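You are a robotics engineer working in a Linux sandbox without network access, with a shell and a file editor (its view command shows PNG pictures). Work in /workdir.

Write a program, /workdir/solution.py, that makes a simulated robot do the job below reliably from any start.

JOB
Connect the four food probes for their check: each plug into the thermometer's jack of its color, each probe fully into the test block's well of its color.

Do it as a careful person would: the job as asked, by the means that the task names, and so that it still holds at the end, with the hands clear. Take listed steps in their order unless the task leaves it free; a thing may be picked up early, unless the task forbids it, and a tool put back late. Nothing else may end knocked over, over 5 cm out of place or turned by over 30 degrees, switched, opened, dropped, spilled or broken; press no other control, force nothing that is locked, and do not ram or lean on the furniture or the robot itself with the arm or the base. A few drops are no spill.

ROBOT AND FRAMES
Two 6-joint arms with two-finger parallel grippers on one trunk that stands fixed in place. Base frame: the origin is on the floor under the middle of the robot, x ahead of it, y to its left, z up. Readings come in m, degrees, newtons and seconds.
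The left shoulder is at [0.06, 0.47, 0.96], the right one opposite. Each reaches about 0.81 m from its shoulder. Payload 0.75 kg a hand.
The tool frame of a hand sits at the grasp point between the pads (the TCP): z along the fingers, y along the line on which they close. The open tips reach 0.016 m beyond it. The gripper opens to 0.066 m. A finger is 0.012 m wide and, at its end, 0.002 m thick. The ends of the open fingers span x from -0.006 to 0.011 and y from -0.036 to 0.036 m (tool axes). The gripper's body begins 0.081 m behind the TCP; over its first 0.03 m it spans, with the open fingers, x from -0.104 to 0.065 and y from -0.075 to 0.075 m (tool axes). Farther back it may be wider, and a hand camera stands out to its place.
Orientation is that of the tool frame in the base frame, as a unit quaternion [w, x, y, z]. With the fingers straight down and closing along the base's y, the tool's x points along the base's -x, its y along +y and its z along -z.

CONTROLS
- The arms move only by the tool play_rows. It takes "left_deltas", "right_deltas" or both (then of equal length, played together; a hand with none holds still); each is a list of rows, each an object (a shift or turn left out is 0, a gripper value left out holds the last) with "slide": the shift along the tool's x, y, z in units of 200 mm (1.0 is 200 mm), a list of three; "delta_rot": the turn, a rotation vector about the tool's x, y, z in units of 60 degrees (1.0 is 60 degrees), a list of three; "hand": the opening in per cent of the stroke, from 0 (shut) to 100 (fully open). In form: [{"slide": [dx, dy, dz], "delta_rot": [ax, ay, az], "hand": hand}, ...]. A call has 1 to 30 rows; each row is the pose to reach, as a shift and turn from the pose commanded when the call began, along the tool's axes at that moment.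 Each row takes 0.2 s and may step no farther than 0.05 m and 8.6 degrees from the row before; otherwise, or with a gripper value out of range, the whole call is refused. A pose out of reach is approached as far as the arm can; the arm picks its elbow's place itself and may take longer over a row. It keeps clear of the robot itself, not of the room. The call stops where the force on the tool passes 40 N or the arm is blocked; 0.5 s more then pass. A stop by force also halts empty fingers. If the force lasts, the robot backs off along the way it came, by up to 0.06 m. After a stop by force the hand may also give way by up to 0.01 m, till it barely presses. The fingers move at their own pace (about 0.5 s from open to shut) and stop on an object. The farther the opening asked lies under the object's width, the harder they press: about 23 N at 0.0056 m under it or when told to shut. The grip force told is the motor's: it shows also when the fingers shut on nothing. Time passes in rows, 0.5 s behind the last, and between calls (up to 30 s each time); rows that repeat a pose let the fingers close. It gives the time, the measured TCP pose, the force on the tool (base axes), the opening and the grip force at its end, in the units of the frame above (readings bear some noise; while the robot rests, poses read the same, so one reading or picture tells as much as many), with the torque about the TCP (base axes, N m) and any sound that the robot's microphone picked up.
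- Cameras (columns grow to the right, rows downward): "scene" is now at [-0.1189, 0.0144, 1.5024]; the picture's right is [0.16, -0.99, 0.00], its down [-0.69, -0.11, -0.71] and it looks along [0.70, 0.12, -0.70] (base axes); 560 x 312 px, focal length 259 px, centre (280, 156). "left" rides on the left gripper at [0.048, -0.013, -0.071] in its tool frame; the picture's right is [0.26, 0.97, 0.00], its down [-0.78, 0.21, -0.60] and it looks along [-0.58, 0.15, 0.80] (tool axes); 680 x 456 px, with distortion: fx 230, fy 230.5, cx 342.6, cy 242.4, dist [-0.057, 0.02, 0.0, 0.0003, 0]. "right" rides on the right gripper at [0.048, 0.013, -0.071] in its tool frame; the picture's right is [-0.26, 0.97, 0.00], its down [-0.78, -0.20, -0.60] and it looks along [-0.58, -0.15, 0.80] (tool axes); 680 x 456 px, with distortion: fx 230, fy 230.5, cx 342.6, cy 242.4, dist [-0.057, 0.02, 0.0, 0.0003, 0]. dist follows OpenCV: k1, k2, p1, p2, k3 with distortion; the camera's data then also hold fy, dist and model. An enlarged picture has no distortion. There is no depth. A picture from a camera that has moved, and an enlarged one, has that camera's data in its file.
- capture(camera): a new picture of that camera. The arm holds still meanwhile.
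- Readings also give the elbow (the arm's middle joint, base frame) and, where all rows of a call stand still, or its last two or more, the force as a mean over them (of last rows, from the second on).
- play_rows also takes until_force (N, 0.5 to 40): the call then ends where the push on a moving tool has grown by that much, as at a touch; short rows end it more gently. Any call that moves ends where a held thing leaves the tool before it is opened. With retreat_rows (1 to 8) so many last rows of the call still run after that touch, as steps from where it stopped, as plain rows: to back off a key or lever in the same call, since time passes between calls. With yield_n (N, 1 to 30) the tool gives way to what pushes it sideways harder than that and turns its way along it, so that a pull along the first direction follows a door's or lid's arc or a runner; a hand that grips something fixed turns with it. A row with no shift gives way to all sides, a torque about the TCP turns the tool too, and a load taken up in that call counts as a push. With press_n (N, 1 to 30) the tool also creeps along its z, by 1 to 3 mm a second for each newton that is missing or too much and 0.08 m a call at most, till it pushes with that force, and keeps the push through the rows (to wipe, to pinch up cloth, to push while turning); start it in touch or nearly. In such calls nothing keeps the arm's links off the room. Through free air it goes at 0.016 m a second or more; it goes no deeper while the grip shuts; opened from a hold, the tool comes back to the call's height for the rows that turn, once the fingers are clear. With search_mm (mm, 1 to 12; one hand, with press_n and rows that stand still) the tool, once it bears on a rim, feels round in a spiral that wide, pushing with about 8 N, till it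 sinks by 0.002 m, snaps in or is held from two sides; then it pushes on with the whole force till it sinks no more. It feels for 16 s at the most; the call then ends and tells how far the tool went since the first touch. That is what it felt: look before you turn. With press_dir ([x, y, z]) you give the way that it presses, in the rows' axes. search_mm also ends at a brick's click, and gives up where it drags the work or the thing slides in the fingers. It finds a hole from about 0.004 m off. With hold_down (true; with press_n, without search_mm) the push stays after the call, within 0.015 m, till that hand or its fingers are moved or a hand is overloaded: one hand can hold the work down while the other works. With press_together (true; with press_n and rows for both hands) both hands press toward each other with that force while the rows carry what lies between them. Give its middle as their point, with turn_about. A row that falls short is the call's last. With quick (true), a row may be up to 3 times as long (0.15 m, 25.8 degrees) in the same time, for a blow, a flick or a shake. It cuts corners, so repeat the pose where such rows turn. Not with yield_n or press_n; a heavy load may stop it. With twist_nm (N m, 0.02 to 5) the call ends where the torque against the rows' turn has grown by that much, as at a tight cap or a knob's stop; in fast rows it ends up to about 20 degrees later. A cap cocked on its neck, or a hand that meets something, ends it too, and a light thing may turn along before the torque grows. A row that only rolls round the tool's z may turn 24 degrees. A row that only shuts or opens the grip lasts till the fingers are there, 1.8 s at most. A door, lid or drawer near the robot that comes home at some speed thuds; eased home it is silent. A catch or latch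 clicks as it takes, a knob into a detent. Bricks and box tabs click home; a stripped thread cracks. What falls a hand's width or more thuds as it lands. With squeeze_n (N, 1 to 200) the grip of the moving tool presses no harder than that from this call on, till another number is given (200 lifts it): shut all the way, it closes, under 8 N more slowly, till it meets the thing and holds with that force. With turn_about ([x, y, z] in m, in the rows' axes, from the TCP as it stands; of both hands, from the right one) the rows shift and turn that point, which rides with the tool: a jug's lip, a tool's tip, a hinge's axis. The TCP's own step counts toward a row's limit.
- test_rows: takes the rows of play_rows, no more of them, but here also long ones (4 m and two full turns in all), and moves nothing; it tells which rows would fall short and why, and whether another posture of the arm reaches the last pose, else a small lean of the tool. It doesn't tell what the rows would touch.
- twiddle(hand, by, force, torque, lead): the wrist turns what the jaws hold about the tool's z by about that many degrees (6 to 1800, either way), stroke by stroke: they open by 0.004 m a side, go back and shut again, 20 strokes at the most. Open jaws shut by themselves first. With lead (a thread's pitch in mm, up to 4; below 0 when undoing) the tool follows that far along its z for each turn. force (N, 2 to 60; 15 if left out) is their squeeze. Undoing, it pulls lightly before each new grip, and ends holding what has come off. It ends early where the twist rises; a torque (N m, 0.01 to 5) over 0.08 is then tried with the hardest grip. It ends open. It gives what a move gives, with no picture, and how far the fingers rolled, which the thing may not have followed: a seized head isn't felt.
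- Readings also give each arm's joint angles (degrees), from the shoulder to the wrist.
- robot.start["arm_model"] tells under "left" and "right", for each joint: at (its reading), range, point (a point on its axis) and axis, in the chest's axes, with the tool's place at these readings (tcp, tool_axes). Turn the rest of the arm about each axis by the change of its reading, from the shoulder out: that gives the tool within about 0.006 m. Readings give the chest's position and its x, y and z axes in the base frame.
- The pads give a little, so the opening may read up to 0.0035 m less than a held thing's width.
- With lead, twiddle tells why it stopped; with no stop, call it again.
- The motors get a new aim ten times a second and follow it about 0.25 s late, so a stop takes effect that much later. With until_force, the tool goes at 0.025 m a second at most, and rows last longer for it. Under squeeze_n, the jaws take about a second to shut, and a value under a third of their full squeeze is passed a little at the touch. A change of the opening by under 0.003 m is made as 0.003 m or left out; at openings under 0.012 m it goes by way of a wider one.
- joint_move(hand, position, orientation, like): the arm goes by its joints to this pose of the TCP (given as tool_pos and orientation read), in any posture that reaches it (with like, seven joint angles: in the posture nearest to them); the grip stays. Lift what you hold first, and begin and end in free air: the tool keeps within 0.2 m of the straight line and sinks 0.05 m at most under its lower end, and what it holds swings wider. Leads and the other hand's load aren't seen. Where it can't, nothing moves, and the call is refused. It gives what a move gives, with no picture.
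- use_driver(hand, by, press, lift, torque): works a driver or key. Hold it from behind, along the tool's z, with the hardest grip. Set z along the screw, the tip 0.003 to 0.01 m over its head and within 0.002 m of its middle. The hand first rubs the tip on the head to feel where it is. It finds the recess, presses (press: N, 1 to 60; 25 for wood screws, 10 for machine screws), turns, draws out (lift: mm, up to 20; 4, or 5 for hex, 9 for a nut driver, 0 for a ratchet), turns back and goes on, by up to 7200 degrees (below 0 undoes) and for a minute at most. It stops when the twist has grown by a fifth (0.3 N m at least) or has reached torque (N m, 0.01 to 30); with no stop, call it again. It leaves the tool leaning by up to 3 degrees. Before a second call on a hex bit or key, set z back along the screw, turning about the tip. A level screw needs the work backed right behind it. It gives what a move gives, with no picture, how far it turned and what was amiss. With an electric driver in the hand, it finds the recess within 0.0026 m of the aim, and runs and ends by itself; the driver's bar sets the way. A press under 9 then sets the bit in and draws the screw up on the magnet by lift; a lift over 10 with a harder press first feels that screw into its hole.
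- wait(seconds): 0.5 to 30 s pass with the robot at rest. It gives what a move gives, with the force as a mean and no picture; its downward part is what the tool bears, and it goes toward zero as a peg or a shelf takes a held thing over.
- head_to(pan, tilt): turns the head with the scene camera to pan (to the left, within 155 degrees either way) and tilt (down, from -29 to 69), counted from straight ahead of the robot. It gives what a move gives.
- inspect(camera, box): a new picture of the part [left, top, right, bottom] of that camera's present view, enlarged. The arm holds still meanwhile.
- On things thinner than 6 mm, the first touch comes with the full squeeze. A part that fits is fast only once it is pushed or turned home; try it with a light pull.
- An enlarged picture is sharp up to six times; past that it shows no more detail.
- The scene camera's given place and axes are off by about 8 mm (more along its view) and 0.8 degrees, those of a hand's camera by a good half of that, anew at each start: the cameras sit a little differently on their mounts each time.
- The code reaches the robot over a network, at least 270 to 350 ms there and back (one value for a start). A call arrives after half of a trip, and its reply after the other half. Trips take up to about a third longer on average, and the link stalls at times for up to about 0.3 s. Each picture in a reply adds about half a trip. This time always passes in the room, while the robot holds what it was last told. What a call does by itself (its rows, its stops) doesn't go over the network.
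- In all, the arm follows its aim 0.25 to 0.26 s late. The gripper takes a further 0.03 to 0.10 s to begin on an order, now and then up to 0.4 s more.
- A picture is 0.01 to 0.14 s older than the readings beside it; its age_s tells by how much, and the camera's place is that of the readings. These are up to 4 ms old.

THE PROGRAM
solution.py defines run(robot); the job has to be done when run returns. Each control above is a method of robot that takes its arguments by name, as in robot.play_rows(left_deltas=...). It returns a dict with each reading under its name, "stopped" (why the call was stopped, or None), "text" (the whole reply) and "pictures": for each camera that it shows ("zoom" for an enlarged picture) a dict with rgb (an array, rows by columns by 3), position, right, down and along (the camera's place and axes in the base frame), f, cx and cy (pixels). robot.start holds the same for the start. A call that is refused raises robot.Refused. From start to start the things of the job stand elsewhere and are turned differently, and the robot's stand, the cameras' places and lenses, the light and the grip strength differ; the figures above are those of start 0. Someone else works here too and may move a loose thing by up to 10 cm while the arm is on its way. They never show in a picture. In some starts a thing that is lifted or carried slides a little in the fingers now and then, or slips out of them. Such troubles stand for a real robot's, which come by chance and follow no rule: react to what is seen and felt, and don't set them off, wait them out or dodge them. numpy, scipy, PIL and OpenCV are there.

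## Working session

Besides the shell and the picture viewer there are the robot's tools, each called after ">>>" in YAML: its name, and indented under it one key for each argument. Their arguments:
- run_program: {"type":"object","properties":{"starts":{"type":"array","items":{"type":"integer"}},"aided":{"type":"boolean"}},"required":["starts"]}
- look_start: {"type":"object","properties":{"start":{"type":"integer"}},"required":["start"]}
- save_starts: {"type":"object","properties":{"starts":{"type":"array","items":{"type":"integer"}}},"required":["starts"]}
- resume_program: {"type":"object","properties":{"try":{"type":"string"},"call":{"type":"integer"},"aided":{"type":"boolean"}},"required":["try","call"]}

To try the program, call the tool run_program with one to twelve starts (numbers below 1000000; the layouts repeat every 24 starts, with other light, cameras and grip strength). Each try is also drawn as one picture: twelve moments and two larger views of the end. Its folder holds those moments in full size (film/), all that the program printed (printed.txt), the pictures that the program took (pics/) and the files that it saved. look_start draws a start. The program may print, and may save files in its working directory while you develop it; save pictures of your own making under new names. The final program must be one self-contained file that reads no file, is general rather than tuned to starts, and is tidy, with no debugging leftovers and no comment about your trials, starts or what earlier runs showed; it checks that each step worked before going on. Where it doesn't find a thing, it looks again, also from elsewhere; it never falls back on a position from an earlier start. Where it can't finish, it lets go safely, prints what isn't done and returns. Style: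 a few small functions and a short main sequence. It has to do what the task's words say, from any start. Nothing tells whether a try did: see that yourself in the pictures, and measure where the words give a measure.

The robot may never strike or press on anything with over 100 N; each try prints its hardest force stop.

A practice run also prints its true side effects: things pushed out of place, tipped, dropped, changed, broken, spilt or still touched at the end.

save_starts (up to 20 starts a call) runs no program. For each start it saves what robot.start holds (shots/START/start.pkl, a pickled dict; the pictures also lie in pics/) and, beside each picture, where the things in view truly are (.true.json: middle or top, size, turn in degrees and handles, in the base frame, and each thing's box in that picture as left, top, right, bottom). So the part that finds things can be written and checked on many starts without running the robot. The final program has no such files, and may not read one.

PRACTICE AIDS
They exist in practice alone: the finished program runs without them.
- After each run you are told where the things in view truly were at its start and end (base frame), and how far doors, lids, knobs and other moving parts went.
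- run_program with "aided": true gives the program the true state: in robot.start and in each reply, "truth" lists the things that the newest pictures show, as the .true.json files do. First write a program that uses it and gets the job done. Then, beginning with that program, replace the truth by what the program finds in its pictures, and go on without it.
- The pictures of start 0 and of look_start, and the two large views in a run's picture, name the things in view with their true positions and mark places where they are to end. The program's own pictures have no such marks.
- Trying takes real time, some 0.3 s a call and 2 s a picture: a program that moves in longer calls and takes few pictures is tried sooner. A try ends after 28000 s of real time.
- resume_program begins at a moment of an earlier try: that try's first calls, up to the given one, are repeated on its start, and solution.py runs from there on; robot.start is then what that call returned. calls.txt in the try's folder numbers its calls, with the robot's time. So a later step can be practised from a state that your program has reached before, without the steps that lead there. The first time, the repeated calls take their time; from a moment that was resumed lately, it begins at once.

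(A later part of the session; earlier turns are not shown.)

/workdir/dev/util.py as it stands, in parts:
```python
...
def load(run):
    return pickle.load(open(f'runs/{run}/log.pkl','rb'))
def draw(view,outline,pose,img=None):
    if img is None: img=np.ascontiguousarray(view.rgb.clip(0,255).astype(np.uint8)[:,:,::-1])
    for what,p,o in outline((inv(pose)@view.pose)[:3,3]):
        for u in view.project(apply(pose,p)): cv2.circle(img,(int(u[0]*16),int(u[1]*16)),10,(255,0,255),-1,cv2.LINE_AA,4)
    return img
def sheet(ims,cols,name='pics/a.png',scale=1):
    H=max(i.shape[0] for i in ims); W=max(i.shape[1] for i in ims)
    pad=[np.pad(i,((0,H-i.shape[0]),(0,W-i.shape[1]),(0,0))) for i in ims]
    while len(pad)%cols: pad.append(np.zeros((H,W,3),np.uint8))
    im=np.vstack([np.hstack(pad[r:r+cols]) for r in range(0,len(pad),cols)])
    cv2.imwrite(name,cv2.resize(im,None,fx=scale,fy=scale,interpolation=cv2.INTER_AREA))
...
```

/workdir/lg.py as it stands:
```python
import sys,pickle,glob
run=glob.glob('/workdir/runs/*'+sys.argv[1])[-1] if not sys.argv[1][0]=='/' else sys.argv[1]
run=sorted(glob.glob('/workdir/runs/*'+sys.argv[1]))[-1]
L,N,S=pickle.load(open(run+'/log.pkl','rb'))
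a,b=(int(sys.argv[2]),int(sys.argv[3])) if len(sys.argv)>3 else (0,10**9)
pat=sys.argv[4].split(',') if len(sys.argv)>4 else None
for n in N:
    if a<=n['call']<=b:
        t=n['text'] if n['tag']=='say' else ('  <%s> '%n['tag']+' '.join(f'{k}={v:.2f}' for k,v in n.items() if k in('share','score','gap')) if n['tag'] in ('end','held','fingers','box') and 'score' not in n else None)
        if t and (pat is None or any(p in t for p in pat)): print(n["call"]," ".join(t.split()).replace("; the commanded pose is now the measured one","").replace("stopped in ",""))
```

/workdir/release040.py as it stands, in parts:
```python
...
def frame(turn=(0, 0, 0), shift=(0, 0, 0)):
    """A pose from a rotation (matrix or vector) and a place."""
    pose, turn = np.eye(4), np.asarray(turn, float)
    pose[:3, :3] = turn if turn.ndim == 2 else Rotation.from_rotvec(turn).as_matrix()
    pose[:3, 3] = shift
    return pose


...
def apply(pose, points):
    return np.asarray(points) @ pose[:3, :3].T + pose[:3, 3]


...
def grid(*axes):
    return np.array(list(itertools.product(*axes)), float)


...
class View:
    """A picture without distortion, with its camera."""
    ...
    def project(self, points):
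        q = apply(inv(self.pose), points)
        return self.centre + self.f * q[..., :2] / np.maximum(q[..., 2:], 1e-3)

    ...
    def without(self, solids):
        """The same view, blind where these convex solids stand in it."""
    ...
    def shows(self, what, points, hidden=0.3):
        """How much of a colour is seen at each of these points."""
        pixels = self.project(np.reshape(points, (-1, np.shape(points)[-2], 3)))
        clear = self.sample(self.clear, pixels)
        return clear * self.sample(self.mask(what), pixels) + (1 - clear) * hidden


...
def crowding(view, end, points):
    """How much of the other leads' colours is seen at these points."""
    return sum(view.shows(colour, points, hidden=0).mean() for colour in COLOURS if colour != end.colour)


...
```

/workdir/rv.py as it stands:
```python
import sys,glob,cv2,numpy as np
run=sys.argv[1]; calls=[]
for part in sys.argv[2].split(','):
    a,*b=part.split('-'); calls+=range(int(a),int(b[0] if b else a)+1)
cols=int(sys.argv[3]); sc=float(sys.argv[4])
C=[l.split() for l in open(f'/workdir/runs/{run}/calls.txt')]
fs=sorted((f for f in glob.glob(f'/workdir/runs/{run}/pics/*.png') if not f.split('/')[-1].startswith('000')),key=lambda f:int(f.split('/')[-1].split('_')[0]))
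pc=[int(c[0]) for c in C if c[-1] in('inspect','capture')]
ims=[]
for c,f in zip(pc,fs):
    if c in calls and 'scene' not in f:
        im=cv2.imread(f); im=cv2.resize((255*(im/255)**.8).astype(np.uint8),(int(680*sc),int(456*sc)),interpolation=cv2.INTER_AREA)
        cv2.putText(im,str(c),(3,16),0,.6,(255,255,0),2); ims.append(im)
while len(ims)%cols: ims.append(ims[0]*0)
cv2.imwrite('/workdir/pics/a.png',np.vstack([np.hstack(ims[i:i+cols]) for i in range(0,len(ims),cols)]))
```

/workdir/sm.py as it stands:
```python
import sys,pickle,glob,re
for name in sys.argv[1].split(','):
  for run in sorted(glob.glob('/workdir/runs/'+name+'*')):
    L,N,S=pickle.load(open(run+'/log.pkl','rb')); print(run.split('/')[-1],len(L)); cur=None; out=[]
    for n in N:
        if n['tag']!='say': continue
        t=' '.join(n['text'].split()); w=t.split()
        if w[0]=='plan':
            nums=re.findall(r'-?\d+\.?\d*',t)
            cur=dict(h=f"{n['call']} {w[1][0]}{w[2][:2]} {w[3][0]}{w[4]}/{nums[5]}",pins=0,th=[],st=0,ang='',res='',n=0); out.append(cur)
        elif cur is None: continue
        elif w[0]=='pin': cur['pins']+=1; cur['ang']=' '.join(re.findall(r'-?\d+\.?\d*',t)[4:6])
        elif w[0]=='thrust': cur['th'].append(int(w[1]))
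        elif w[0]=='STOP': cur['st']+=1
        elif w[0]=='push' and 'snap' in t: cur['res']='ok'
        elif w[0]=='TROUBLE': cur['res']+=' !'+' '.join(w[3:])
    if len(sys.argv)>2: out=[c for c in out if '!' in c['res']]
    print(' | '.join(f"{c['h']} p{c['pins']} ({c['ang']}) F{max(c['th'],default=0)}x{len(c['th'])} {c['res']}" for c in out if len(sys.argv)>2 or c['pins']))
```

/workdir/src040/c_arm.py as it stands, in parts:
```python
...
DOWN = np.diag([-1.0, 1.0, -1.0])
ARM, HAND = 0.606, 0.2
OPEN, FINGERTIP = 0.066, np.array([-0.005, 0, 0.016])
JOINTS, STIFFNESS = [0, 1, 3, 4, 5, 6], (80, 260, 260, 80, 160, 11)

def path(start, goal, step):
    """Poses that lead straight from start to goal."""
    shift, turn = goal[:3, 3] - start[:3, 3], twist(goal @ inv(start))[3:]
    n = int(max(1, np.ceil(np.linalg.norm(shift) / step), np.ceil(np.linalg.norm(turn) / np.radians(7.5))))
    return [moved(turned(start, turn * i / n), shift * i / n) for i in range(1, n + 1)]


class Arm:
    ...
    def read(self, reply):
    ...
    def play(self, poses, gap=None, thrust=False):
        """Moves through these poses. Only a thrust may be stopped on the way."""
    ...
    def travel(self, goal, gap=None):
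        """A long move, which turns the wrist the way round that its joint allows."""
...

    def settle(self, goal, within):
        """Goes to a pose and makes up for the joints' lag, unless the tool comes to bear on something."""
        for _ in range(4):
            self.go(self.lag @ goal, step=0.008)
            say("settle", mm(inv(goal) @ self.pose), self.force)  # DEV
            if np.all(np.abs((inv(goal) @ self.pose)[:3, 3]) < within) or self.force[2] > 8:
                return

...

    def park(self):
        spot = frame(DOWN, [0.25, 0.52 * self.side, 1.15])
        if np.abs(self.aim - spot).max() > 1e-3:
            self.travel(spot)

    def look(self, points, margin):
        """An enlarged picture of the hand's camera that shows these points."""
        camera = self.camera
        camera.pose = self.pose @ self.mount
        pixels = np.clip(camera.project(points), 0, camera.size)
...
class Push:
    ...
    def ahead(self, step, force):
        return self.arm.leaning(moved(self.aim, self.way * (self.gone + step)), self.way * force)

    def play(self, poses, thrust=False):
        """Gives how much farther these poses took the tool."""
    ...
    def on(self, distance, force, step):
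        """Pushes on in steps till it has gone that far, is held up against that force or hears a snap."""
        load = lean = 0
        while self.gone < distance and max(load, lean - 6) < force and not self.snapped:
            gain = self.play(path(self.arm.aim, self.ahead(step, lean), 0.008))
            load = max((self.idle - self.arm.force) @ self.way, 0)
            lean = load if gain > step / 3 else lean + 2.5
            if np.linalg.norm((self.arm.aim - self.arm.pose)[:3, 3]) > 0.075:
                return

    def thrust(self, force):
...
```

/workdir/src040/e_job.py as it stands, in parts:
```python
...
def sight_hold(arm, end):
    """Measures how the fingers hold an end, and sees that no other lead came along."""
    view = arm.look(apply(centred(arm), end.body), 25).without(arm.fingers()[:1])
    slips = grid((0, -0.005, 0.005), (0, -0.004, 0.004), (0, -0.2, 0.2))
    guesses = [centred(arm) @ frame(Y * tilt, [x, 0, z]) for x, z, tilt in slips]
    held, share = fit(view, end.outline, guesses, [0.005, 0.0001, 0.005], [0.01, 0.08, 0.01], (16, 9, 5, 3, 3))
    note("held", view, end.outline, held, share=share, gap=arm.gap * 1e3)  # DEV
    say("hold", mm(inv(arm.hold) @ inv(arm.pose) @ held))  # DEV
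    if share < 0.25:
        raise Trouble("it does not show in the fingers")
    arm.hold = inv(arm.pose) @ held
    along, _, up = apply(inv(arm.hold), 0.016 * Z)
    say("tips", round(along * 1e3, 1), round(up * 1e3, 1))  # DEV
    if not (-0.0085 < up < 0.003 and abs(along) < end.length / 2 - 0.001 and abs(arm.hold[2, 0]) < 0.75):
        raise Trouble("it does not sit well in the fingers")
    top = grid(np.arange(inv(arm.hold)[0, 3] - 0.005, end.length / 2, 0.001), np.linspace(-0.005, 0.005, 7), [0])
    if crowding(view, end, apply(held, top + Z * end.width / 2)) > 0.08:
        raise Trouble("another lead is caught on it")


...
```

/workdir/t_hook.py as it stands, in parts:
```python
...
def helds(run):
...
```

```bash
cd /workdir && cat > t_hook2.py <<'E'
from t_hook import *
ref=[h for h in helds('041_start243') if h[1].name=='blue probe'][-1]
call,end,k,view0,T,held0,fingers,gap=ref
run='040_start243'
C=[l.split() for l in open(f'/workdir/runs/{run}/calls.txt')]
fs=sorted((f for f in glob.glob(f'/workdir/runs/{run}/pics/*.png') if not f.split('/')[-1].startswith('000')),key=lambda f:int(f.split('/')[-1].split('_')[0]))
F=dict(zip([int(c[0]) for c in C if c[-1] in('inspect','capture')],fs))
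ims=[]
for c in (311,314):
    j=json.load(open(F[c][:-3]+'json')); j['rgb']=cv2.imread(F[c])[:,:,::-1]
    v=View(j); v.pose=view0.pose; v=v.without(fingers[:1])
    g=[held0@frame(Y*t,[x,0,z]) for x,z,t in grid((0,-.005,.005,-.01,.01),(0,-.004,.004),(0,-.2,.2))]
    held,share=fit(v,end.outline,g,[0.005, 0.0001, 0.005], [0.01, 0.08, 0.01], (16, 9, 5, 3, 3))
    pin=grid(np.arange(end.length/2+0.001,end.tip[0]-.001,0.001),[0],[0])
    print(c,share,crowding(v,end,apply(held,pin)), np.round(v.shows('green',apply(held,pin),hidden=0),1))
    im=draw(v,end.outline,held)
    for u in v.project(apply(held,pin)): cv2.circle(im,tuple(u.round().astype(int)),1,(0,255,255),-1)
    ims.append(im)
sheet(ims,2)
E
python3 t_hook2.py; cp pics/a.png pics/b.png; python3 rv.py 041_start243 300-375 5 0.44; python3 lg.py 041_start243 300 375 "plan,TROUBLE,STOP,gap ,crowd,settle"
```

```text
311 0.7463591267171646 0.20663728 [[0.  0.  0.  0.  0.  0.  0.  0.  0.  0.  0.  0.  0.  0.  0.  0.  0.  0.  0.9 1.  1.  1.  1.  1.  1.  1.  1.  0.  0.  0.  0.  0.  0.  0.  0.  0.  0.  0.  0.  0.  0.  0.  0. ]]
314 0.7328879843257429 0.06429413 [[0.  0.  0.  0.  0.  0.  0.  0.1 1.  1.  0.7 0.  0.  0.  0.  0.  0.  0.  0.  0.  0.  0.  0.  0.  0.  0.  0.  0.  0.  0.  0.  0.  0.  0.  0.  0.  0.  0.  0.  0.  0.  0.  0. ]]
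300 crowd [-0.005 0.007 -0.016 0.001 -0.011] [0.18, 0.17, 0.18, 0.18, 0.19]
303 settle [-0.6 -1. -1.7] [0.2 0.1 0.4] [0.7 0.7 2.3]
304 settle [ 0.4 -0.3 0.3] [-0. 0.2 0.1] [0.4 0. 1.8]
305 gap 0.0138
307 settle [ 0.2 -0.8 4.8] [ 0.2 -0.4 -0. ] [ 0.5 -0.3 -0.6]
308 settle [ 0.8 -1.3 4.8] [ 0.3 -0.3 -0.1] [ 0.4 -0.9 -1.7]
309 settle [ 0.1 -1. 2.4] [ 0.5 -0.3 -0.1] [ 0. 1.3 -0.9]
310 settle [-0.1 -0.1 1.3] [ 0.4 -0.1 -0.2] [ 0.8 -0.2 -2.6]
311 STOP row 1 (right hand): the force on the tool passed its limit at 40 N (the readings are from after the stop) 0.017 [-0.21 0.39 0.02]
314 TROUBLE blue probe row 1 (right hand): the force on the tool passed its limit at 40 N (the readings are from after the stop)
319 plan blue probe right 12 0 [0. 0. 0.] [0. 0. 0.] at [-119.9 76. -23. ] [ 0. 0. -69.1]
324 crowd [ 0.007 -0.016 0.001 -0.011 -0.005] [0.14, 0.14, 0.14, 0.13, 0.14]
331 settle [-2.1 -1.1 -1. ] [-0.2 0. 0.4] [0.7 0.6 1.4]
332 gap 0.0145
334 settle [-1.9 -2.6 3.4] [ 0.4 -0.4 0.1] [-2.6 -3.9 -0.1]
335 settle [-0.4 -0.1 0.4] [ 0.3 -0.2 -0.2] [-2.2 -4.4 -1.3]
336 gap 0.0131
340 settle [ 1.2 -0.9 -1.5] [ 0. 0.2 -0.2] [-0.1 0.3 1.5]
343 TROUBLE blue probe another lead is caught on it
348 plan yellow probe right 12 0 [0. 0. 0.] [0. 0. 0.] at [-163.8 -61.8 -23. ] [ 0. 0. -87.1]
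353 crowd [-0.005 0.007 -0.016 0.001 -0.011] [0.0, 0.0, 0.0, 0.0, 0.0]
356 settle [-0.9 -1. -0.3] [-0. 0.2 -0.1] [0.9 0.6 2.4]
357 gap 0.0129
```

View /workdir/pics/b.png

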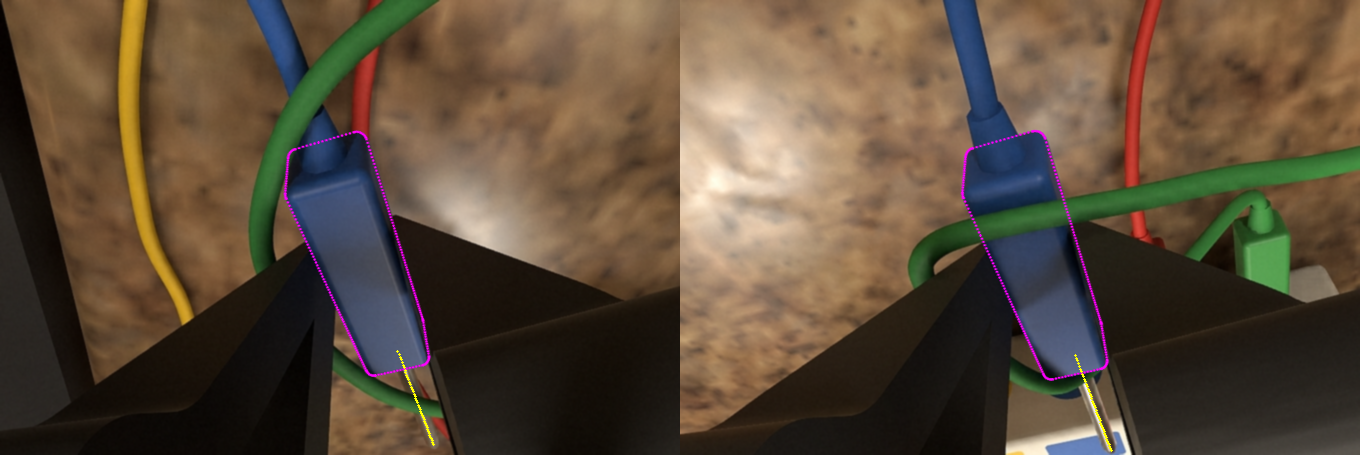

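View /workdir/pics/a.png

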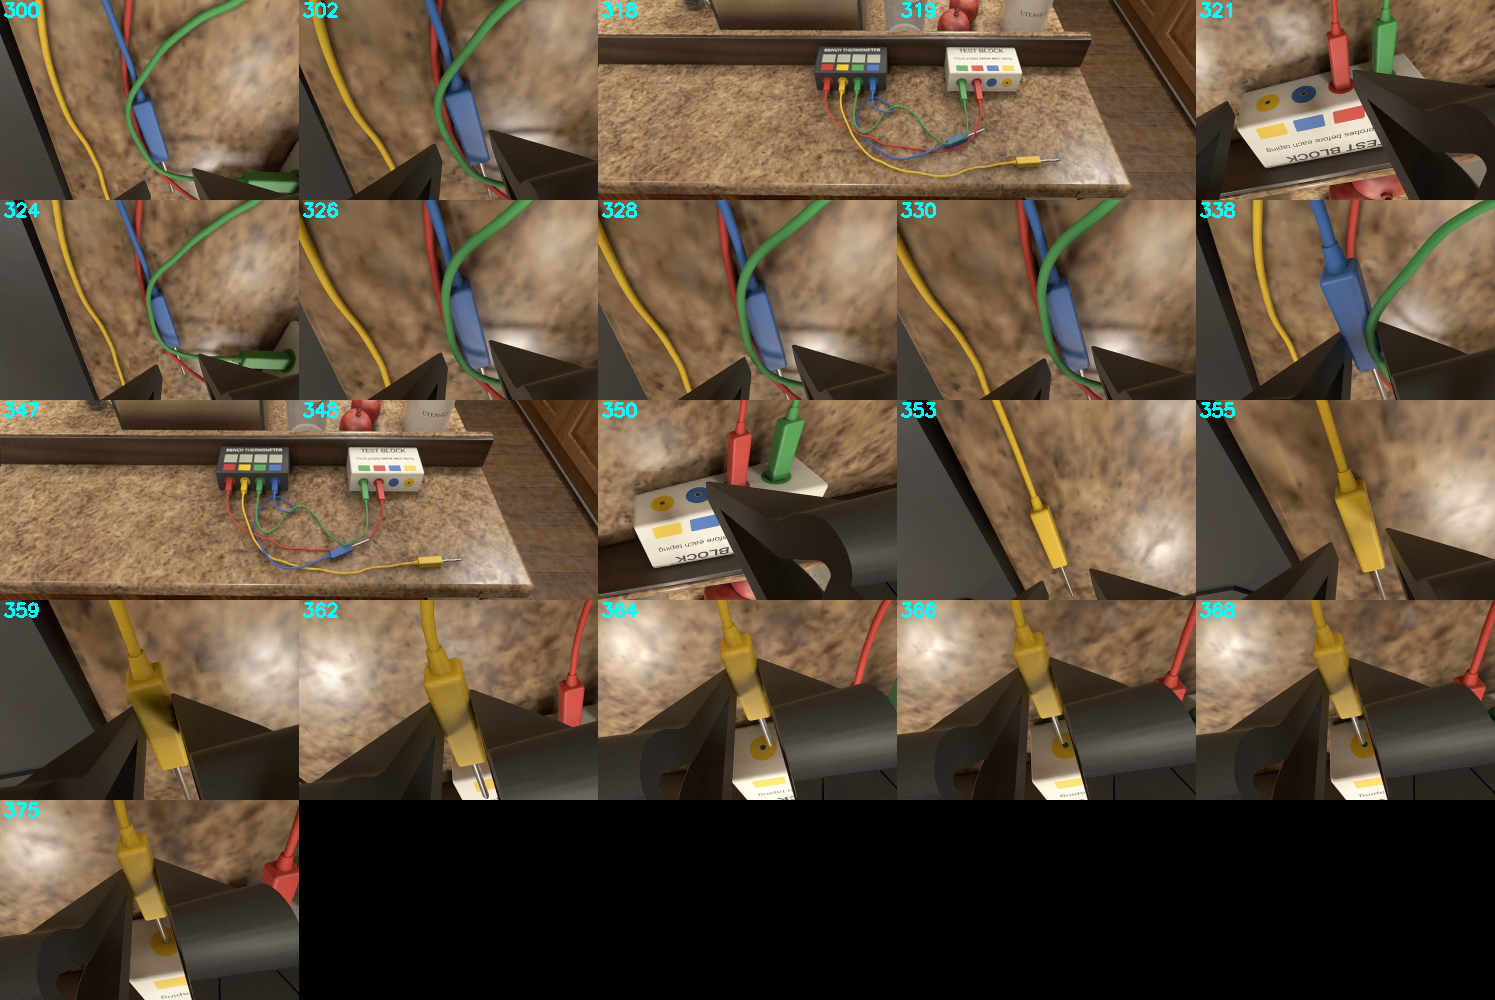

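```bash
cd /workdir && python3 - <<'E'
import re
def sub(f,a,b):
    s=open(f).read(); assert s.count(a)==1,(f,a,s.count(a)); open(f,'w').write(s.replace(a,b))
sub('src/e_job.py','''    if crowding(view, end, apply(held, top + Z * end.width / 2)) > 0.08:
''','''    top, pin = top + Z * end.width / 2, grid(np.arange(end.length / 2 + 0.001, end.tip[0] - 0.002, 0.001), [0], [0])
    if crowding(view, end, apply(held, top)) > 0.08 or crowding(view, end, apply(held, pin)) > 0.05:
''')
sub('src/c_arm.py','''            gain = self.play(path(self.arm.aim, self.ahead(step, lean), 0.008))
''','''            aim = self.ahead(step, lean)
            if self.arm.distance_to(aim) > LEAD:
                return
            gain = self.play(path(self.arm.aim, aim, 0.008))
''')
sub('src/c_arm.py','''            if np.linalg.norm((self.arm.aim - self.arm.pose)[:3, 3]) > 0.075:
                return
''','')
sub('src/c_arm.py','''    def settle(self, goal, within):''','''    def distance_to(self, pose):
        return np.linalg.norm((pose - self.pose)[:3, 3])

    def settle(self, goal, within):''')
sub('src/c_arm.py','''    def park(self):
        spot = frame(DOWN, [0.25, 0.52 * self.side, 1.15])
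        if np.abs(self.aim - spot).max() > 1e-3:
            self.travel(spot)
''','''    def park(self):
        """Moves out of the way. If it comes to rest far off, the robot's aim is taken anew from the readings."""
        spot = frame(DOWN, [0.25, 0.52 * self.side, 1.15])
        if np.abs(self.aim - spot).max() > 1e-3:
            self.travel(spot)
        if self.distance_to(self.aim) > 0.025:
            self.aim = self.pose
            self.travel(spot)
''')
sub('src/c_arm.py','''ARM, HAND = 0.606, 0.2
''','''ARM, HAND = 0.606, 0.2
LEAD = 0.068  # how far a call may leave the aim ahead of the tool, so that the robot keeps it
''')
E
./build.sh && awk 'length>120' solution.py | grep -v DEV | head -3; python3 -c "import ast;ast.parse(open('/workdir/solution.py').read())"
```

```text
        pts = np.vstack([view.project(apply(pose, p)) for _, p, _ in outline((inv(pose) @ view.pose)[:3, 3])]).astype(np.float32)
    NOTES.append(dict(call=len(LOG), tag=tag, pts=pts, pose=pose, clear=None if view is None else np.packbits(view.clear > .5), shape=None if view is None else view.clear.shape, **data))
            LOG.append((name, k, {**r, 'pictures': {n: {a: b for a, b in p.items() if a != 'rgb'} for n, p in r.get('pictures', {}).items()}}))
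```

>>> run_program:
  starts: [267,291,201,225,194,196,198,202,204,205,207,209]

```text
start 267: the program ran to its end; ended at 656 s after 416 calls; force stops 2, the hardest at 51 N; side effects: none; picture: runs/044_start267/film.png
truly, at the start (base frame, m): yellow lead middle [0.264, 0.003, 0.913]; yellow plug middle [0.262, 0.253, 0.916], turned -70.0 degrees; yellow probe middle [0.266, -0.274, 0.917], turned -149.0 degrees; blue lead middle [0.334, 0.099, 0.913]; blue plug middle [0.331, 0.342, 0.916], turned -100.0 degrees; blue probe middle [0.319, -0.171, 0.917], turned -147.0 degrees; red lead middle [0.348, -0.063, 0.914]; red plug middle [0.321, 0.183, 0.916], turned -116.0 degrees; red probe middle [0.335, -0.337, 0.917], turned -11.0 degrees; green lead middle [0.395, 0.028, 0.913]; green plug middle [0.413, 0.277, 0.916], turned -64.0 degrees; green probe middle [0.374, -0.248, 0.917], turned -107.0 degrees; bench thermometer middle [0.458, 0.117, 0.938], turned -92.0 degrees; test block middle [0.467, -0.2, 0.938], turned -93.0 degrees; pomegranate middle [0.6, -0.145, 0.954], turned -90.0 degrees; measuring jug middle [0.625, -0.01, 0.982], turned 20.0 degrees
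truly, at the end (base frame, m): yellow lead middle [0.33, -0.053, 0.931]; yellow plug middle [0.424, 0.131, 0.94], turned 72.0 degrees; yellow probe middle [0.428, -0.248, 0.94], turned -37.0 degrees; blue lead middle [0.342, -0.043, 0.924]; blue plug middle [0.424, 0.06, 0.94], turned -95.0 degrees; blue probe middle [0.428, -0.212, 0.94], turned 90.0 degrees; red lead middle [0.323, -0.008, 0.922]; red plug middle [0.424, 0.168, 0.94], turned -54.0 degrees; red probe middle [0.428, -0.176, 0.94], turned 139.0 degrees; green lead middle [0.361, 0.004, 0.921]; green plug middle [0.424, 0.096, 0.94], turned 102.0 degrees; green probe middle [0.428, -0.14, 0.94], turned -90.0 degrees; test block middle [0.474, -0.194, 0.938], turned -90.0 degrees
truly, parts that move: steel roll-top box lid turns from 0 (shut) to 78 (open) degrees: -0 at the start, -0 to -0 on the way, -0 at the end
green probe: stopped in row 1 (right hand): the force on the tool passed its limit at 51 N (the readings are from after the stop); the commanded pose is now the measured one
All plugs and probes are seated.

start 291: the program ran to its end; ended at 1034 s after 735 calls; force stops 1, the hardest at 46 N; side effects: probe block was pushed out of place; probe meter was pushed out of place; probe blue tip is still touched; probe yellow lead is still touched; picture: runs/044_start291/film.png
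truly, at the start (base frame, m): yellow lead middle [0.264, 0.003, 0.913]; yellow plug middle [0.262, 0.253, 0.916], turned -70.0 degrees; yellow probe middle [0.266, -0.274, 0.917], turned -149.0 degrees; blue lead middle [0.334, 0.099, 0.913]; blue plug middle [0.331, 0.342, 0.916], turned -100.0 degrees; blue probe middle [0.319, -0.171, 0.917], turned -147.0 degrees; red lead middle [0.348, -0.063, 0.914]; red plug middle [0.321, 0.183, 0.916], turned -116.0 degrees; red probe middle [0.335, -0.337, 0.917], turned -11.0 degrees; green lead middle [0.395, 0.028, 0.913]; green plug middle [0.413, 0.277, 0.916], turned -64.0 degrees; green probe middle [0.374, -0.248, 0.917], turned -107.0 degrees; bench thermometer middle [0.458, 0.117, 0.938], turned -92.0 degrees; test block middle [0.467, -0.2, 0.938], turned -93.0 degrees; pomegranate middle [0.6, -0.145, 0.954], turned -90.0 degrees; measuring jug middle [0.625, -0.01, 0.982], turned 20.0 degrees
truly, at the end (base frame, m): yellow lead middle [0.172, -0.224, 0.858]; yellow plug middle [0.286, -0.192, 0.94], turned 144.0 degrees; yellow probe middle [0.2, -0.201, 0.663], turned -99.0 degrees; blue lead middle [0.223, -0.215, 0.905]; blue plug middle [0.346, -0.232, 0.94], turned 149.0 degrees; blue probe middle [0.088, -0.261, 0.84], turned -114.0 degrees; red lead middle [0.241, -0.39, 0.917]; red plug middle [0.256, -0.171, 0.94], turned -27.0 degrees; red probe middle [0.323, -0.435, 0.94], turned -21.0 degrees; green lead middle [0.272, -0.418, 0.956]; green plug middle [0.316, -0.212, 0.94], turned -33.0 degrees; green probe middle [0.288, -0.442, 0.94], turned -9.0 degrees; test block middle [0.332, -0.386, 0.938], turned 11.0 degrees; bench thermometer middle [0.329, -0.16, 0.938], turned -34.0 degrees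; utensil crock middle [0.65, -0.35, 0.99], turned -90.0 degrees; pomegranate middle [0.6, -0.145, 0.954], turned -90.0 degrees
truly, parts that move: steel roll-top box lid turns from 0 (shut) to 78 (open) degrees: -0 at the start, -0 to -0 on the way, -0 at the end
blue probe: another lead is caught on it
blue probe: another lead is caught on it
yellow probe: the box is not where it was
yellow probe: stopped in row 2 (right hand): the force on the tool passed its limit at 46 N (the readings are from after the stop); the commanded pose is now the measured one
red probe: the box is not where it was
red probe: the box is not where it was
green probe: the box is not where it was
green probe: the box is not where it was
yellow probe: the box is not where it was
yellow probe: the box is not where it was
blue probe: the box is not where it was
blue probe: the box is not where it was
red probe: the box is not where it was
red probe: the box is not where it was
green probe: the box is not where it was
green probe: the box is not where it was
yellow probe: the box is not where it was
yellow probe: the box is not where it was
blue probe: the box is not where it was
blue probe: the box is not where it was
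red probe: the box is not where it was
red probe: the box is not where it was
green probe: it is not where it was
green probe: the box is not where it was
Not connected: green probe, red probe, blue probe, yellow probe

start 201: the program ran to its end; ended at 630 s after 404 calls; force stops 0; side effects: none; picture: runs/044_start201/film.png
truly, at the start (base frame, m): yellow lead middle [0.327, -0.031, 0.913]; yellow plug middle [0.33, 0.219, 0.916], turned -71.0 degrees; yellow probe middle [0.324, -0.308, 0.917], turned -150.0 degrees; blue lead middle [0.367, -0.046, 0.913]; blue plug middle [0.378, 0.204, 0.916], turned -84.0 degrees; blue probe middle [0.357, -0.322, 0.917], turned -156.0 degrees; red lead middle [0.387, -0.128, 0.913]; red plug middle [0.386, 0.122, 0.916], turned -115.0 degrees; red probe middle [0.388, -0.404, 0.917], turned -41.0 degrees; green lead middle [0.45, 0.016, 0.913]; green plug middle [0.454, 0.266, 0.916], turned -64.0 degrees; green probe middle [0.445, -0.26, 0.917], turned -104.0 degrees; bench thermometer middle [0.506, 0.035, 0.938], turned -89.0 degrees; test block middle [0.513, -0.278, 0.938], turned -88.0 degrees; pomegranate middle [0.65, -0.245, 0.954], turned -90.0 degrees; measuring jug middle [0.675, -0.11, 0.982], turned 20.0 degrees
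truly, at the end (base frame, m): yellow lead middle [0.379, -0.135, 0.934]; yellow plug middle [0.474, 0.053, 0.94], turned -88.0 degrees; yellow probe middle [0.478, -0.331, 0.94], turned -91.0 degrees; blue lead middle [0.35, -0.16, 0.924]; blue plug middle [0.474, -0.019, 0.94], turned -89.0 degrees; blue probe middle [0.478, -0.295, 0.94], turned -157.0 degrees; red lead middle [0.37, -0.083, 0.92]; red plug middle [0.474, 0.089, 0.94], turned -69.0 degrees; red probe middle [0.478, -0.259, 0.94], turned -112.0 degrees; green lead middle [0.358, -0.11, 0.928]; green plug middle [0.474, 0.018, 0.94], turned -89.0 degrees; green probe middle [0.478, -0.223, 0.94], turned -90.0 degrees; test block middle [0.524, -0.277, 0.938], turned -90.0 degrees
truly, parts that move: steel roll-top box lid turns from 0 (shut) to 78 (open) degrees: -0 at the start, -0 to -0 on the way, -0 at the end
yellow probe: something lies in the fingers' way
All plugs and probes are seated.

start 225: the program ran to its end; ended at 679 s after 447 calls; force stops 0; side effects: none; picture: runs/044_start225/film.png
truly, at the start (base frame, m): yellow lead middle [0.327, -0.031, 0.913]; yellow plug middle [0.33, 0.219, 0.916], turned -71.0 degrees; yellow probe middle [0.324, -0.308, 0.917], turned -150.0 degrees; blue lead middle [0.367, -0.046, 0.913]; blue plug middle [0.378, 0.204, 0.916], turned -84.0 degrees; blue probe middle [0.357, -0.322, 0.917], turned -156.0 degrees; red lead middle [0.387, -0.128, 0.913]; red plug middle [0.386, 0.122, 0.916], turned -115.0 degrees; red probe middle [0.388, -0.404, 0.917], turned -41.0 degrees; green lead middle [0.45, 0.016, 0.913]; green plug middle [0.454, 0.266, 0.916], turned -64.0 degrees; green probe middle [0.445,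 -0.26, 0.917], turned -104.0 degrees; test block middle [0.513, -0.278, 0.938], turned -88.0 degrees; bench thermometer middle [0.506, 0.035, 0.938], turned -89.0 degrees; measuring jug middle [0.675, -0.11, 0.982], turned 20.0 degrees; salt mill head middle [0.791, 0.462, 1.075], turned to 0.0 degrees (shut 0.0, open 360.0)
truly, at the end (base frame, m): yellow lead middle [0.382, -0.136, 0.931]; yellow plug middle [0.474, 0.053, 0.94], turned -87.0 degrees; yellow probe middle [0.478, -0.331, 0.94], turned -96.0 degrees; blue lead middle [0.348, -0.151, 0.923]; blue plug middle [0.474, -0.018, 0.94], turned -89.0 degrees; blue probe middle [0.478, -0.295, 0.94], turned -163.0 degrees; red lead middle [0.37, -0.082, 0.92]; red plug middle [0.474, 0.089, 0.94], turned -60.0 degrees; red probe middle [0.478, -0.259, 0.94], turned -109.0 degrees; green lead middle [0.344, -0.103, 0.921]; green plug middle [0.474, 0.018, 0.94], turned -89.0 degrees; green probe middle [0.478, -0.223, 0.94], turned 148.0 degrees; test block middle [0.524, -0.277, 0.938], turned -90.0 degrees
truly, parts that move: salt mill head turns from 0 (shut) to 360 (open) degrees: 0 at the start, 0 to 0 on the way, 0 at the end; steel roll-top box lid turns from 0 (shut) to 78 (open) degrees: -0 at the start, -0 to -0 on the way, -0 at the end
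All plugs and probes are seated.

start 194: the program ran to its end; ended at 633 s after 408 calls; force stops 0; side effects: none; picture: runs/044_start194/film.png
truly, at the start (base frame, m): yellow lead middle [0.251, -0.093, 0.913]; yellow plug middle [0.256, 0.157, 0.916], turned -72.0 degrees; yellow probe middle [0.246, -0.369, 0.917], turned -151.0 degrees; blue lead middle [0.295, -0.018, 0.913]; blue plug middle [0.28, 0.232, 0.916], turned -79.0 degrees; blue probe middle [0.311, -0.294, 0.917], turned -152.0 degrees; red lead middle [0.347, -0.071, 0.913]; red plug middle [0.346, 0.179, 0.916], turned -116.0 degrees; red probe middle [0.346, -0.348, 0.917], turned -25.0 degrees; green lead middle [0.328, 0.06, 0.914]; green plug middle [0.291, 0.307, 0.916], turned -62.0 degrees; green probe middle [0.369, -0.213, 0.917], turned -62.0 degrees; bench thermometer middle [0.446, 0.056, 0.938], turned -96.0 degrees; test block middle [0.448, -0.238, 0.938], turned -91.0 degrees; measuring jug middle [0.625, -0.06, 0.982], turned 20.0 degrees; pomegranate middle [0.6, -0.195, 0.954], turned -90.0 degrees
truly, at the end (base frame, m): yellow lead middle [0.32, -0.111, 0.929]; yellow plug middle [0.424, 0.067, 0.94], turned 3.0 degrees; yellow probe middle [0.428, -0.292, 0.94], turned -143.0 degrees; blue lead middle [0.294, -0.125, 0.923]; blue plug middle [0.424, -0.005, 0.94], turned -85.0 degrees; blue probe middle [0.428, -0.257, 0.94], turned 165.0 degrees; red lead middle [0.311, -0.056, 0.921]; red plug middle [0.424, 0.103, 0.94], turned -53.0 degrees; red probe middle [0.428, -0.221, 0.94], turned -127.0 degrees; green lead middle [0.291, -0.074, 0.921]; green plug middle [0.424, 0.031, 0.94], turned -5.0 degrees; green probe middle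 [0.428, -0.185, 0.94], turned 115.0 degrees; test block middle [0.474, -0.239, 0.938], turned -90.0 degrees
All plugs and probes are seated.

start 196: the program ran to its end; ended at 633 s after 414 calls; force stops 0; side effects: none; picture: runs/044_start196/film.png
truly, at the start (base frame, m): yellow lead middle [0.262, -0.128, 0.913]; yellow plug middle [0.274, 0.121, 0.916], turned -73.0 degrees; yellow probe middle [0.249, -0.405, 0.917], turned -152.0 degrees; blue lead middle [0.319, -0.019, 0.913]; blue plug middle [0.337, 0.231, 0.916], turned -86.0 degrees; blue probe middle [0.3, -0.295, 0.917], turned -160.0 degrees; red lead middle [0.369, -0.035, 0.914]; red plug middle [0.401, 0.211, 0.916], turned -99.0 degrees; red probe middle [0.345, -0.306, 0.917], turned -167.0 degrees; green lead middle [0.378, -0.144, 0.913]; green plug middle [0.358, 0.105, 0.916], turned -40.0 degrees; green probe middle [0.403, -0.42, 0.917], turned -103.0 degrees; test block middle [0.471, -0.34, 0.938], turned -90.0 degrees; bench thermometer middle [0.442, -0.044, 0.938], turned -84.0 degrees; pomegranate middle [0.6, -0.295, 0.954], turned -90.0 degrees; measuring jug middle [0.625, -0.16, 0.982], turned 20.0 degrees
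truly, at the end (base frame, m): yellow lead middle [0.33, -0.195, 0.931]; yellow plug middle [0.424, -0.02, 0.94], turned 44.0 degrees; yellow probe middle [0.428, -0.394, 0.94], turned -121.0 degrees; blue lead middle [0.297, -0.214, 0.922]; blue plug middle [0.424, -0.092, 0.94], turned -89.0 degrees; blue probe middle [0.428, -0.358, 0.94], turned -153.0 degrees; red lead middle [0.321, -0.157, 0.923]; red plug middle [0.424, 0.016, 0.94], turned -86.0 degrees; red probe middle [0.428, -0.322, 0.94], turned -129.0 degrees; green lead middle [0.354, -0.16, 0.94]; green plug middle [0.424, -0.055, 0.94], turned -102.0 degrees; green probe middle [0.428, -0.286, 0.94], turned -90.0 degrees; test block middle [0.474, -0.34, 0.938], turned -90.0 degrees; utensil crock middle [0.65, -0.5, 0.99], turned -90.0 degrees
truly, parts that move: steel roll-top box lid turns from 0 (shut) to 78 (open) degrees: -0 at the start, -0 to -0 on the way, -0 at the end
All plugs and probes are seated.

start 198: the program ran to its end; ended at 629 s after 414 calls; force stops 0; side effects: none; picture: runs/044_start198/film.png
truly, at the start (base frame, m): yellow lead middle [0.298, 0.048, 0.913]; yellow plug middle [0.297, 0.298, 0.916], turned -70.0 degrees; yellow probe middle [0.299, -0.228, 0.917], turned -149.0 degrees; blue lead middle [0.379, 0.151, 0.913]; blue plug middle [0.393, 0.401, 0.916], turned 73.0 degrees; blue probe middle [0.364, -0.125, 0.917], turned 93.0 degrees; red lead middle [0.394, 0.035, 0.913]; red plug middle [0.395, 0.285, 0.916], turned 158.0 degrees; red probe middle [0.399, -0.241, 0.917], turned 71.0 degrees; green lead middle [0.436, 0.101, 0.913]; green plug middle [0.436, 0.351, 0.916], turned -63.0 degrees; green probe middle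 [0.436, -0.175, 0.917], turned -103.0 degrees; bench thermometer middle [0.499, 0.162, 0.938], turned -83.0 degrees
truly, at the end (base frame, m): yellow lead middle [0.373, 0.005, 0.926]; yellow plug middle [0.474, 0.185, 0.94], turned -3.0 degrees; yellow probe middle [0.478, -0.185, 0.94], turned -126.0 degrees; blue lead middle [0.358, -0.005, 0.923]; blue probe middle [0.478, -0.149, 0.94], turned 116.0 degrees; red lead middle [0.365, 0.052, 0.921]; red plug middle [0.474, 0.221, 0.94], turned -57.0 degrees; red probe middle [0.478, -0.113, 0.94], turned -120.0 degrees; green lead middle [0.363, 0.05, 0.927]; green plug middle [0.474, 0.15, 0.94], turned -87.0 degrees; green probe middle [0.478, -0.078, 0.94], turned -90.0 degrees
truly, parts that move: steel roll-top box lid turns from 0 (shut) to 78 (open) degrees: -0 at the start, -0 to -0 on the way, -0 at the end
All plugs and probes are seated.

start 202: the program ran to its end; ended at 656 s after 416 calls; force stops 0; side effects: none; picture: runs/044_start202/film.png
truly, at the start (base frame, m): yellow lead middle [0.368, -0.142, 0.914]; yellow plug middle [0.415, 0.103, 0.917], turned -102.0 degrees; yellow probe middle [0.336, -0.416, 0.917], turned 161.0 degrees; blue lead middle [0.371, 0.094, 0.913]; blue plug middle [0.388, 0.343, 0.916], turned -67.0 degrees; blue probe middle [0.346, -0.181, 0.917], turned -174.0 degrees; red lead middle [0.396, -0.071, 0.913]; red plug middle [0.396, 0.179, 0.916], turned 82.0 degrees; red probe middle [0.396, -0.348, 0.917], turned 70.0 degrees; green lead middle [0.438, -0.003, 0.913]; green plug middle [0.445, 0.247, 0.916], turned -64.0 degrees; green probe middle [0.43, -0.28, 0.917], turned -104.0 degrees; bench thermometer middle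 [0.495, 0.046, 0.938], turned -95.0 degrees; test block middle [0.498, -0.205, 0.938], turned -91.0 degrees; pomegranate middle [0.65, -0.195, 0.954], turned -90.0 degrees; measuring jug middle [0.675, -0.06, 0.982], turned 20.0 degrees
truly, at the end (base frame, m): yellow lead middle [0.357, -0.094, 0.924]; yellow plug middle [0.474, 0.06, 0.94], turned -98.0 degrees; yellow probe middle [0.478, -0.258, 0.94], turned -122.0 degrees; blue lead middle [0.339, -0.108, 0.924]; blue plug middle [0.474, -0.012, 0.94], turned -89.0 degrees; blue probe middle [0.478, -0.222, 0.94], turned 170.0 degrees; red lead middle [0.363, -0.043, 0.92]; red plug middle [0.474, 0.096, 0.94], turned -47.0 degrees; red probe middle [0.478, -0.187, 0.94], turned -115.0 degrees; green lead middle [0.374, -0.03, 0.928]; green plug middle [0.474, 0.024, 0.94], turned -86.0 degrees; green probe middle [0.478, -0.151, 0.94], turned -90.0 degrees
truly, parts that move: steel roll-top box lid turns from 0 (shut) to 78 (open) degrees: -0 at the start, -0 to -0 on the way, -0 at the end; salt mill head turns from 0 (shut) to 360 (open) degrees: 0 at the start, 0 to 0 on the way, 0 at the end
All plugs and probes are seated.

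start 204: the program ran to its end; ended at 628 s after 399 calls; force stops 0; side effects: none; picture: runs/044_start204/film.png
truly, at the start (base frame, m): yellow lead middle [0.294, -0.025, 0.913]; yellow plug middle [0.292, 0.225, 0.916], turned -70.0 degrees; yellow probe middle [0.295, -0.302, 0.917], turned -149.0 degrees; blue lead middle [0.392, 0.057, 0.913]; blue plug middle [0.423, 0.305, 0.916], turned -108.0 degrees; blue probe middle [0.364, -0.217, 0.917], turned -163.0 degrees; red lead middle [0.389, -0.093, 0.914]; red plug middle [0.371, 0.156, 0.916], turned -96.0 degrees; red probe middle [0.391, -0.369, 0.917], turned -2.0 degrees; green lead middle [0.416, -0.024, 0.913]; green plug middle [0.398, 0.225, 0.917], turned -83.0 degrees; green probe middle [0.423, -0.3, 0.917], turned -89.0 degrees; bench thermometer middle [0.495, 0.058, 0.938], turned -82.0 degrees; test block middle [0.51, -0.236, 0.938], turned -93.0 degrees; pomegranate middle [0.65, -0.195, 0.954], turned -90.0 degrees; measuring jug middle [0.675, -0.06, 0.982], turned 20.0 degrees
truly, at the end (base frame, m): yellow lead middle [0.378, -0.101, 0.93]; yellow plug middle [0.474, 0.085, 0.94], turned 11.0 degrees; yellow probe middle [0.478, -0.292, 0.94], turned -65.0 degrees; blue lead middle [0.361, -0.09, 0.921]; blue plug middle [0.474, 0.013, 0.94], turned -90.0 degrees; blue probe middle [0.478, -0.256, 0.94], turned -113.0 degrees; red lead middle [0.368, -0.047, 0.921]; red plug middle [0.474, 0.121, 0.94], turned -36.0 degrees; red probe middle [0.478, -0.22, 0.94], turned -135.0 degrees; green lead middle [0.342, -0.068, 0.922]; green plug middle [0.474, 0.049, 0.94], turned -53.0 degrees; green probe middle [0.478, -0.184, 0.94], turned -170.0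 degrees
truly, parts that move: steel roll-top box lid turns from 0 (shut) to 78 (open) degrees: -0 at the start, -0 to -0 on the way, -0 at the end
All plugs and probes are seated.

start 205: the program ran to its end; ended at 608 s after 393 calls; force stops 0; side effects: none; picture: runs/044_start205/film.png
truly, at the start (base frame, m): yellow lead middle [0.305, -0.117, 0.913]; yellow plug middle [0.299, 0.133, 0.916], turned -69.0 degrees; yellow probe middle [0.311, -0.394, 0.917], turned -148.0 degrees; blue lead middle [0.345, -0.125, 0.913]; blue plug middle [0.339, 0.125, 0.916], turned -80.0 degrees; blue probe middle [0.352, -0.401, 0.917], turned -152.0 degrees; red lead middle [0.395, -0.202, 0.913]; red plug middle [0.395, 0.048, 0.916], turned -115.0 degrees; red probe middle [0.394, -0.478, 0.917], turned -41.0 degrees; green lead middle [0.438, -0.122, 0.913]; green plug middle [0.44, 0.128, 0.916], turned -63.0 degrees; green probe middle [0.437, -0.399, 0.917], turned -103.0 degrees; test block middle [0.511, -0.34, 0.938], turned -95.0 degrees; bench thermometer middle [0.511, -0.04, 0.938], turned -92.0 degrees; pomegranate middle [0.65, -0.295, 0.954], turned -90.0 degrees; measuring jug middle [0.675, -0.16, 0.982], turned 20.0 degrees
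truly, at the end (base frame, m): yellow lead middle [0.377, -0.208, 0.93]; yellow plug middle [0.474, -0.023, 0.94], turned 60.0 degrees; yellow probe middle [0.478, -0.397, 0.94], turned -133.0 degrees; blue lead middle [0.347, -0.219, 0.923]; blue plug middle [0.474, -0.095, 0.94], turned -16.0 degrees; blue probe middle [0.478, -0.361, 0.94], turned -151.0 degrees; red lead middle [0.366, -0.153, 0.92]; red probe middle [0.478, -0.325, 0.94], turned -152.0 degrees; green lead middle [0.342, -0.179, 0.922]; green plug middle [0.474, -0.059, 0.94], turned -89.0 degrees; green probe middle [0.478, -0.29, 0.94], turned -90.0 degrees; test block middle [0.524, -0.343, 0.938], turned -90.0 degrees
All plugs and probes are seated.

start 207: the program ran to its end; ended at 960 s after 654 calls; force stops 5, the hardest at 48 N; side effects: none; picture: runs/044_start207/film.png
truly, at the start (base frame, m): yellow lead middle [0.314, 0.026, 0.913]; yellow plug middle [0.321, 0.276, 0.916], turned -72.0 degrees; yellow probe middle [0.306, -0.25, 0.917], turned -151.0 degrees; blue lead middle [0.368, 0.012, 0.913]; blue plug middle [0.372, 0.262, 0.916], turned -57.0 degrees; blue probe middle [0.365, -0.264, 0.917], turned -178.0 degrees; red lead middle [0.387, -0.114, 0.913]; red plug middle [0.378, 0.136, 0.916], turned -110.0 degrees; red probe middle [0.395, -0.39, 0.917], turned -45.0 degrees; green lead middle [0.434, -0.01, 0.913]; green plug middle [0.432, 0.24, 0.916], turned -62.0 degrees; green probe middle [0.435, -0.287, 0.917], turned -102.0 degrees; bench thermometer middle [0.511, 0.077, 0.938], turned -85.0 degrees; test block middle [0.505, -0.228, 0.938], turned -94.0 degrees; measuring jug middle [0.675, -0.06, 0.982], turned 20.0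 degrees; pomegranate middle [0.65, -0.195, 0.954], turned -90.0 degrees
truly, at the end (base frame, m): yellow lead middle [0.381, -0.089, 0.93]; yellow plug middle [0.474, 0.097, 0.94], turned 55.0 degrees; yellow probe middle [0.478, -0.285, 0.94], turned -91.0 degrees; blue lead middle [0.345, -0.102, 0.922]; blue plug middle [0.474, 0.026, 0.94], turned -85.0 degrees; blue probe middle [0.472, -0.249, 0.94], turned -138.0 degrees; red lead middle [0.371, -0.039, 0.92]; red plug middle [0.474, 0.133, 0.94], turned -70.0 degrees; red probe middle [0.478, -0.213, 0.94], turned 91.0 degrees; green lead middle [0.343, -0.056, 0.921]; green plug middle [0.474, 0.062, 0.94], turned -12.0 degrees; green probe middle [0.478, -0.177, 0.94], turned 122.0 degrees
truly, parts that move: steel roll-top box lid turns from 0 (shut) to 78 (open) degrees: -0 at the start, -0 to -0 on the way, -0 at the end
green probe: it did not go fully home
red probe: something lies in the fingers' way
blue probe: it did not go fully home
blue probe: its socket does not show
blue probe: it did not go fully home
blue probe: it did not go fully home
blue probe: it did not go fully home
blue probe: it did not go fully home
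Not connected: blue probe

start 209: the program ran to its end; ended at 655 s after 415 calls; force stops 0; side effects: none; picture: runs/044_start209/film.png
truly, at the start (base frame, m): yellow lead middle [0.269, -0.162, 0.913]; yellow plug middle [0.267, 0.088, 0.916], turned -70.0 degrees; yellow probe middle [0.271, -0.438, 0.917], turned -149.0 degrees; blue lead middle [0.326, -0.023, 0.914]; blue plug middle [0.338, 0.227, 0.916], turned -20.0 degrees; blue probe middle [0.309, -0.298, 0.917], turned 130.0 degrees; red lead middle [0.334, -0.162, 0.913]; red plug middle [0.334, 0.087, 0.917], turned -94.0 degrees; red probe middle [0.342, -0.439, 0.917], turned 71.0 degrees; green lead middle [0.381, -0.105, 0.913]; green plug middle [0.372, 0.145, 0.916], turned -61.0 degrees; green probe middle [0.39, -0.382, 0.917], turned -101.0 degrees; test block middle [0.466, -0.332, 0.938], turned -92.0 degrees; bench thermometer middle [0.438, -0.025, 0.938], turned -92.0 degrees; measuring jug middle [0.625, -0.16, 0.982], turned 20.0 degrees; pomegranate middle [0.6, -0.295, 0.954], turned -90.0 degrees
truly, at the end (base frame, m): yellow lead middle [0.328, -0.19, 0.927]; yellow plug middle [0.424, -0.009, 0.94], turned 89.0 degrees; yellow probe middle [0.428, -0.387, 0.94], turned -104.0 degrees; blue lead middle [0.323, -0.189, 0.938]; blue plug middle [0.424, -0.081, 0.94], turned -90.0 degrees; blue probe middle [0.428, -0.351, 0.94], turned 10.0 degrees; red lead middle [0.324, -0.154, 0.922]; red plug middle [0.424, 0.027, 0.94], turned -70.0 degrees; red probe middle [0.428, -0.315, 0.94], turned 161.0 degrees; green lead middle [0.319, -0.184, 0.925]; green plug middle [0.424, -0.045, 0.94], turned -90.0 degrees; green probe middle [0.428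, -0.28, 0.94], turned -90.0 degrees; test block middle [0.474, -0.333, 0.938], turned -90.0 degrees
truly, parts that move: steel roll-top box lid turns from 0 (shut) to 78 (open) degrees: -0 at the start, -0 to -0 on the way, -0 at the end
All plugs and probes are seated.
```

```bash
cd /workdir && python3 sm.py 044_start291 x | cut -c1-420; python3 lg.py 044_start291 285 372 "plan,TROUBLE,STOP,gap ,settle,tips" | cut -c1-120; python3 rv.py 044_start291 285-372 5 0.44
```

```text
044_start291 735
306 bpr r12/0. p0 () F0x0  !another lead is caught on it | 329 bpr r12/0. p0 () F0x0  !another lead is caught on it !the box is not where it was !stopped in row 2 (right hand): the force on the tool passed its limit at 46 N (the readings are from after the stop); the commanded pose is now the measured one !the box is not where it was !the box is not where it was !the box is not where it was !the box is not where it w
306 plan blue probe right 12 0 [0. 0. 0.] [0. 0. 0.] at [-124.9 85.8 -23. ] [ 0. 0. -65.5]
314 settle [ 2.4 -2.5 -4.1] [ 0. 0.2 -0.3] [0.8 0.8 2.2]
315 settle [ 0.2 0.2 -0.2] [-0.4 -0.2 0. ] [0.8 1. 1.3]
316 gap 0.0129
318 tips -5.3 -0.3
320 settle [ 1.4 -0.9 -3.8] [-0.6 0.5 0. ] [1.3 0.3 1. ]
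321 settle [ 0.2 -0.6 -1.9] [-0.5 0.2 0.1] [-0.4 1.5 1. ]
324 TROUBLE blue probe another lead is caught on it
329 plan blue probe right 12 0 [0. 0. 0.] [0. 0. 0.] at [-137.4 119.3 -23. ] [ 0. 0. -56.4]
337 settle [-1.4 -0.9 -4.1] [-0.3 0.4 0. ] [-0.1 1.8 2.6]
338 settle [-1.1 -0.8 0.9] [-0.1 0. 0.4] [-0.9 -1.4 0.3]
339 gap 0.0129
341 tips 8.4 -6.6
343 settle [ 4.8 -2.8 -1.9] [-0.1 0.4 -0.6] [5.1 3.8 0.4]
346 TROUBLE blue probe another lead is caught on it
361 TROUBLE yellow probe the box is not where it was
```

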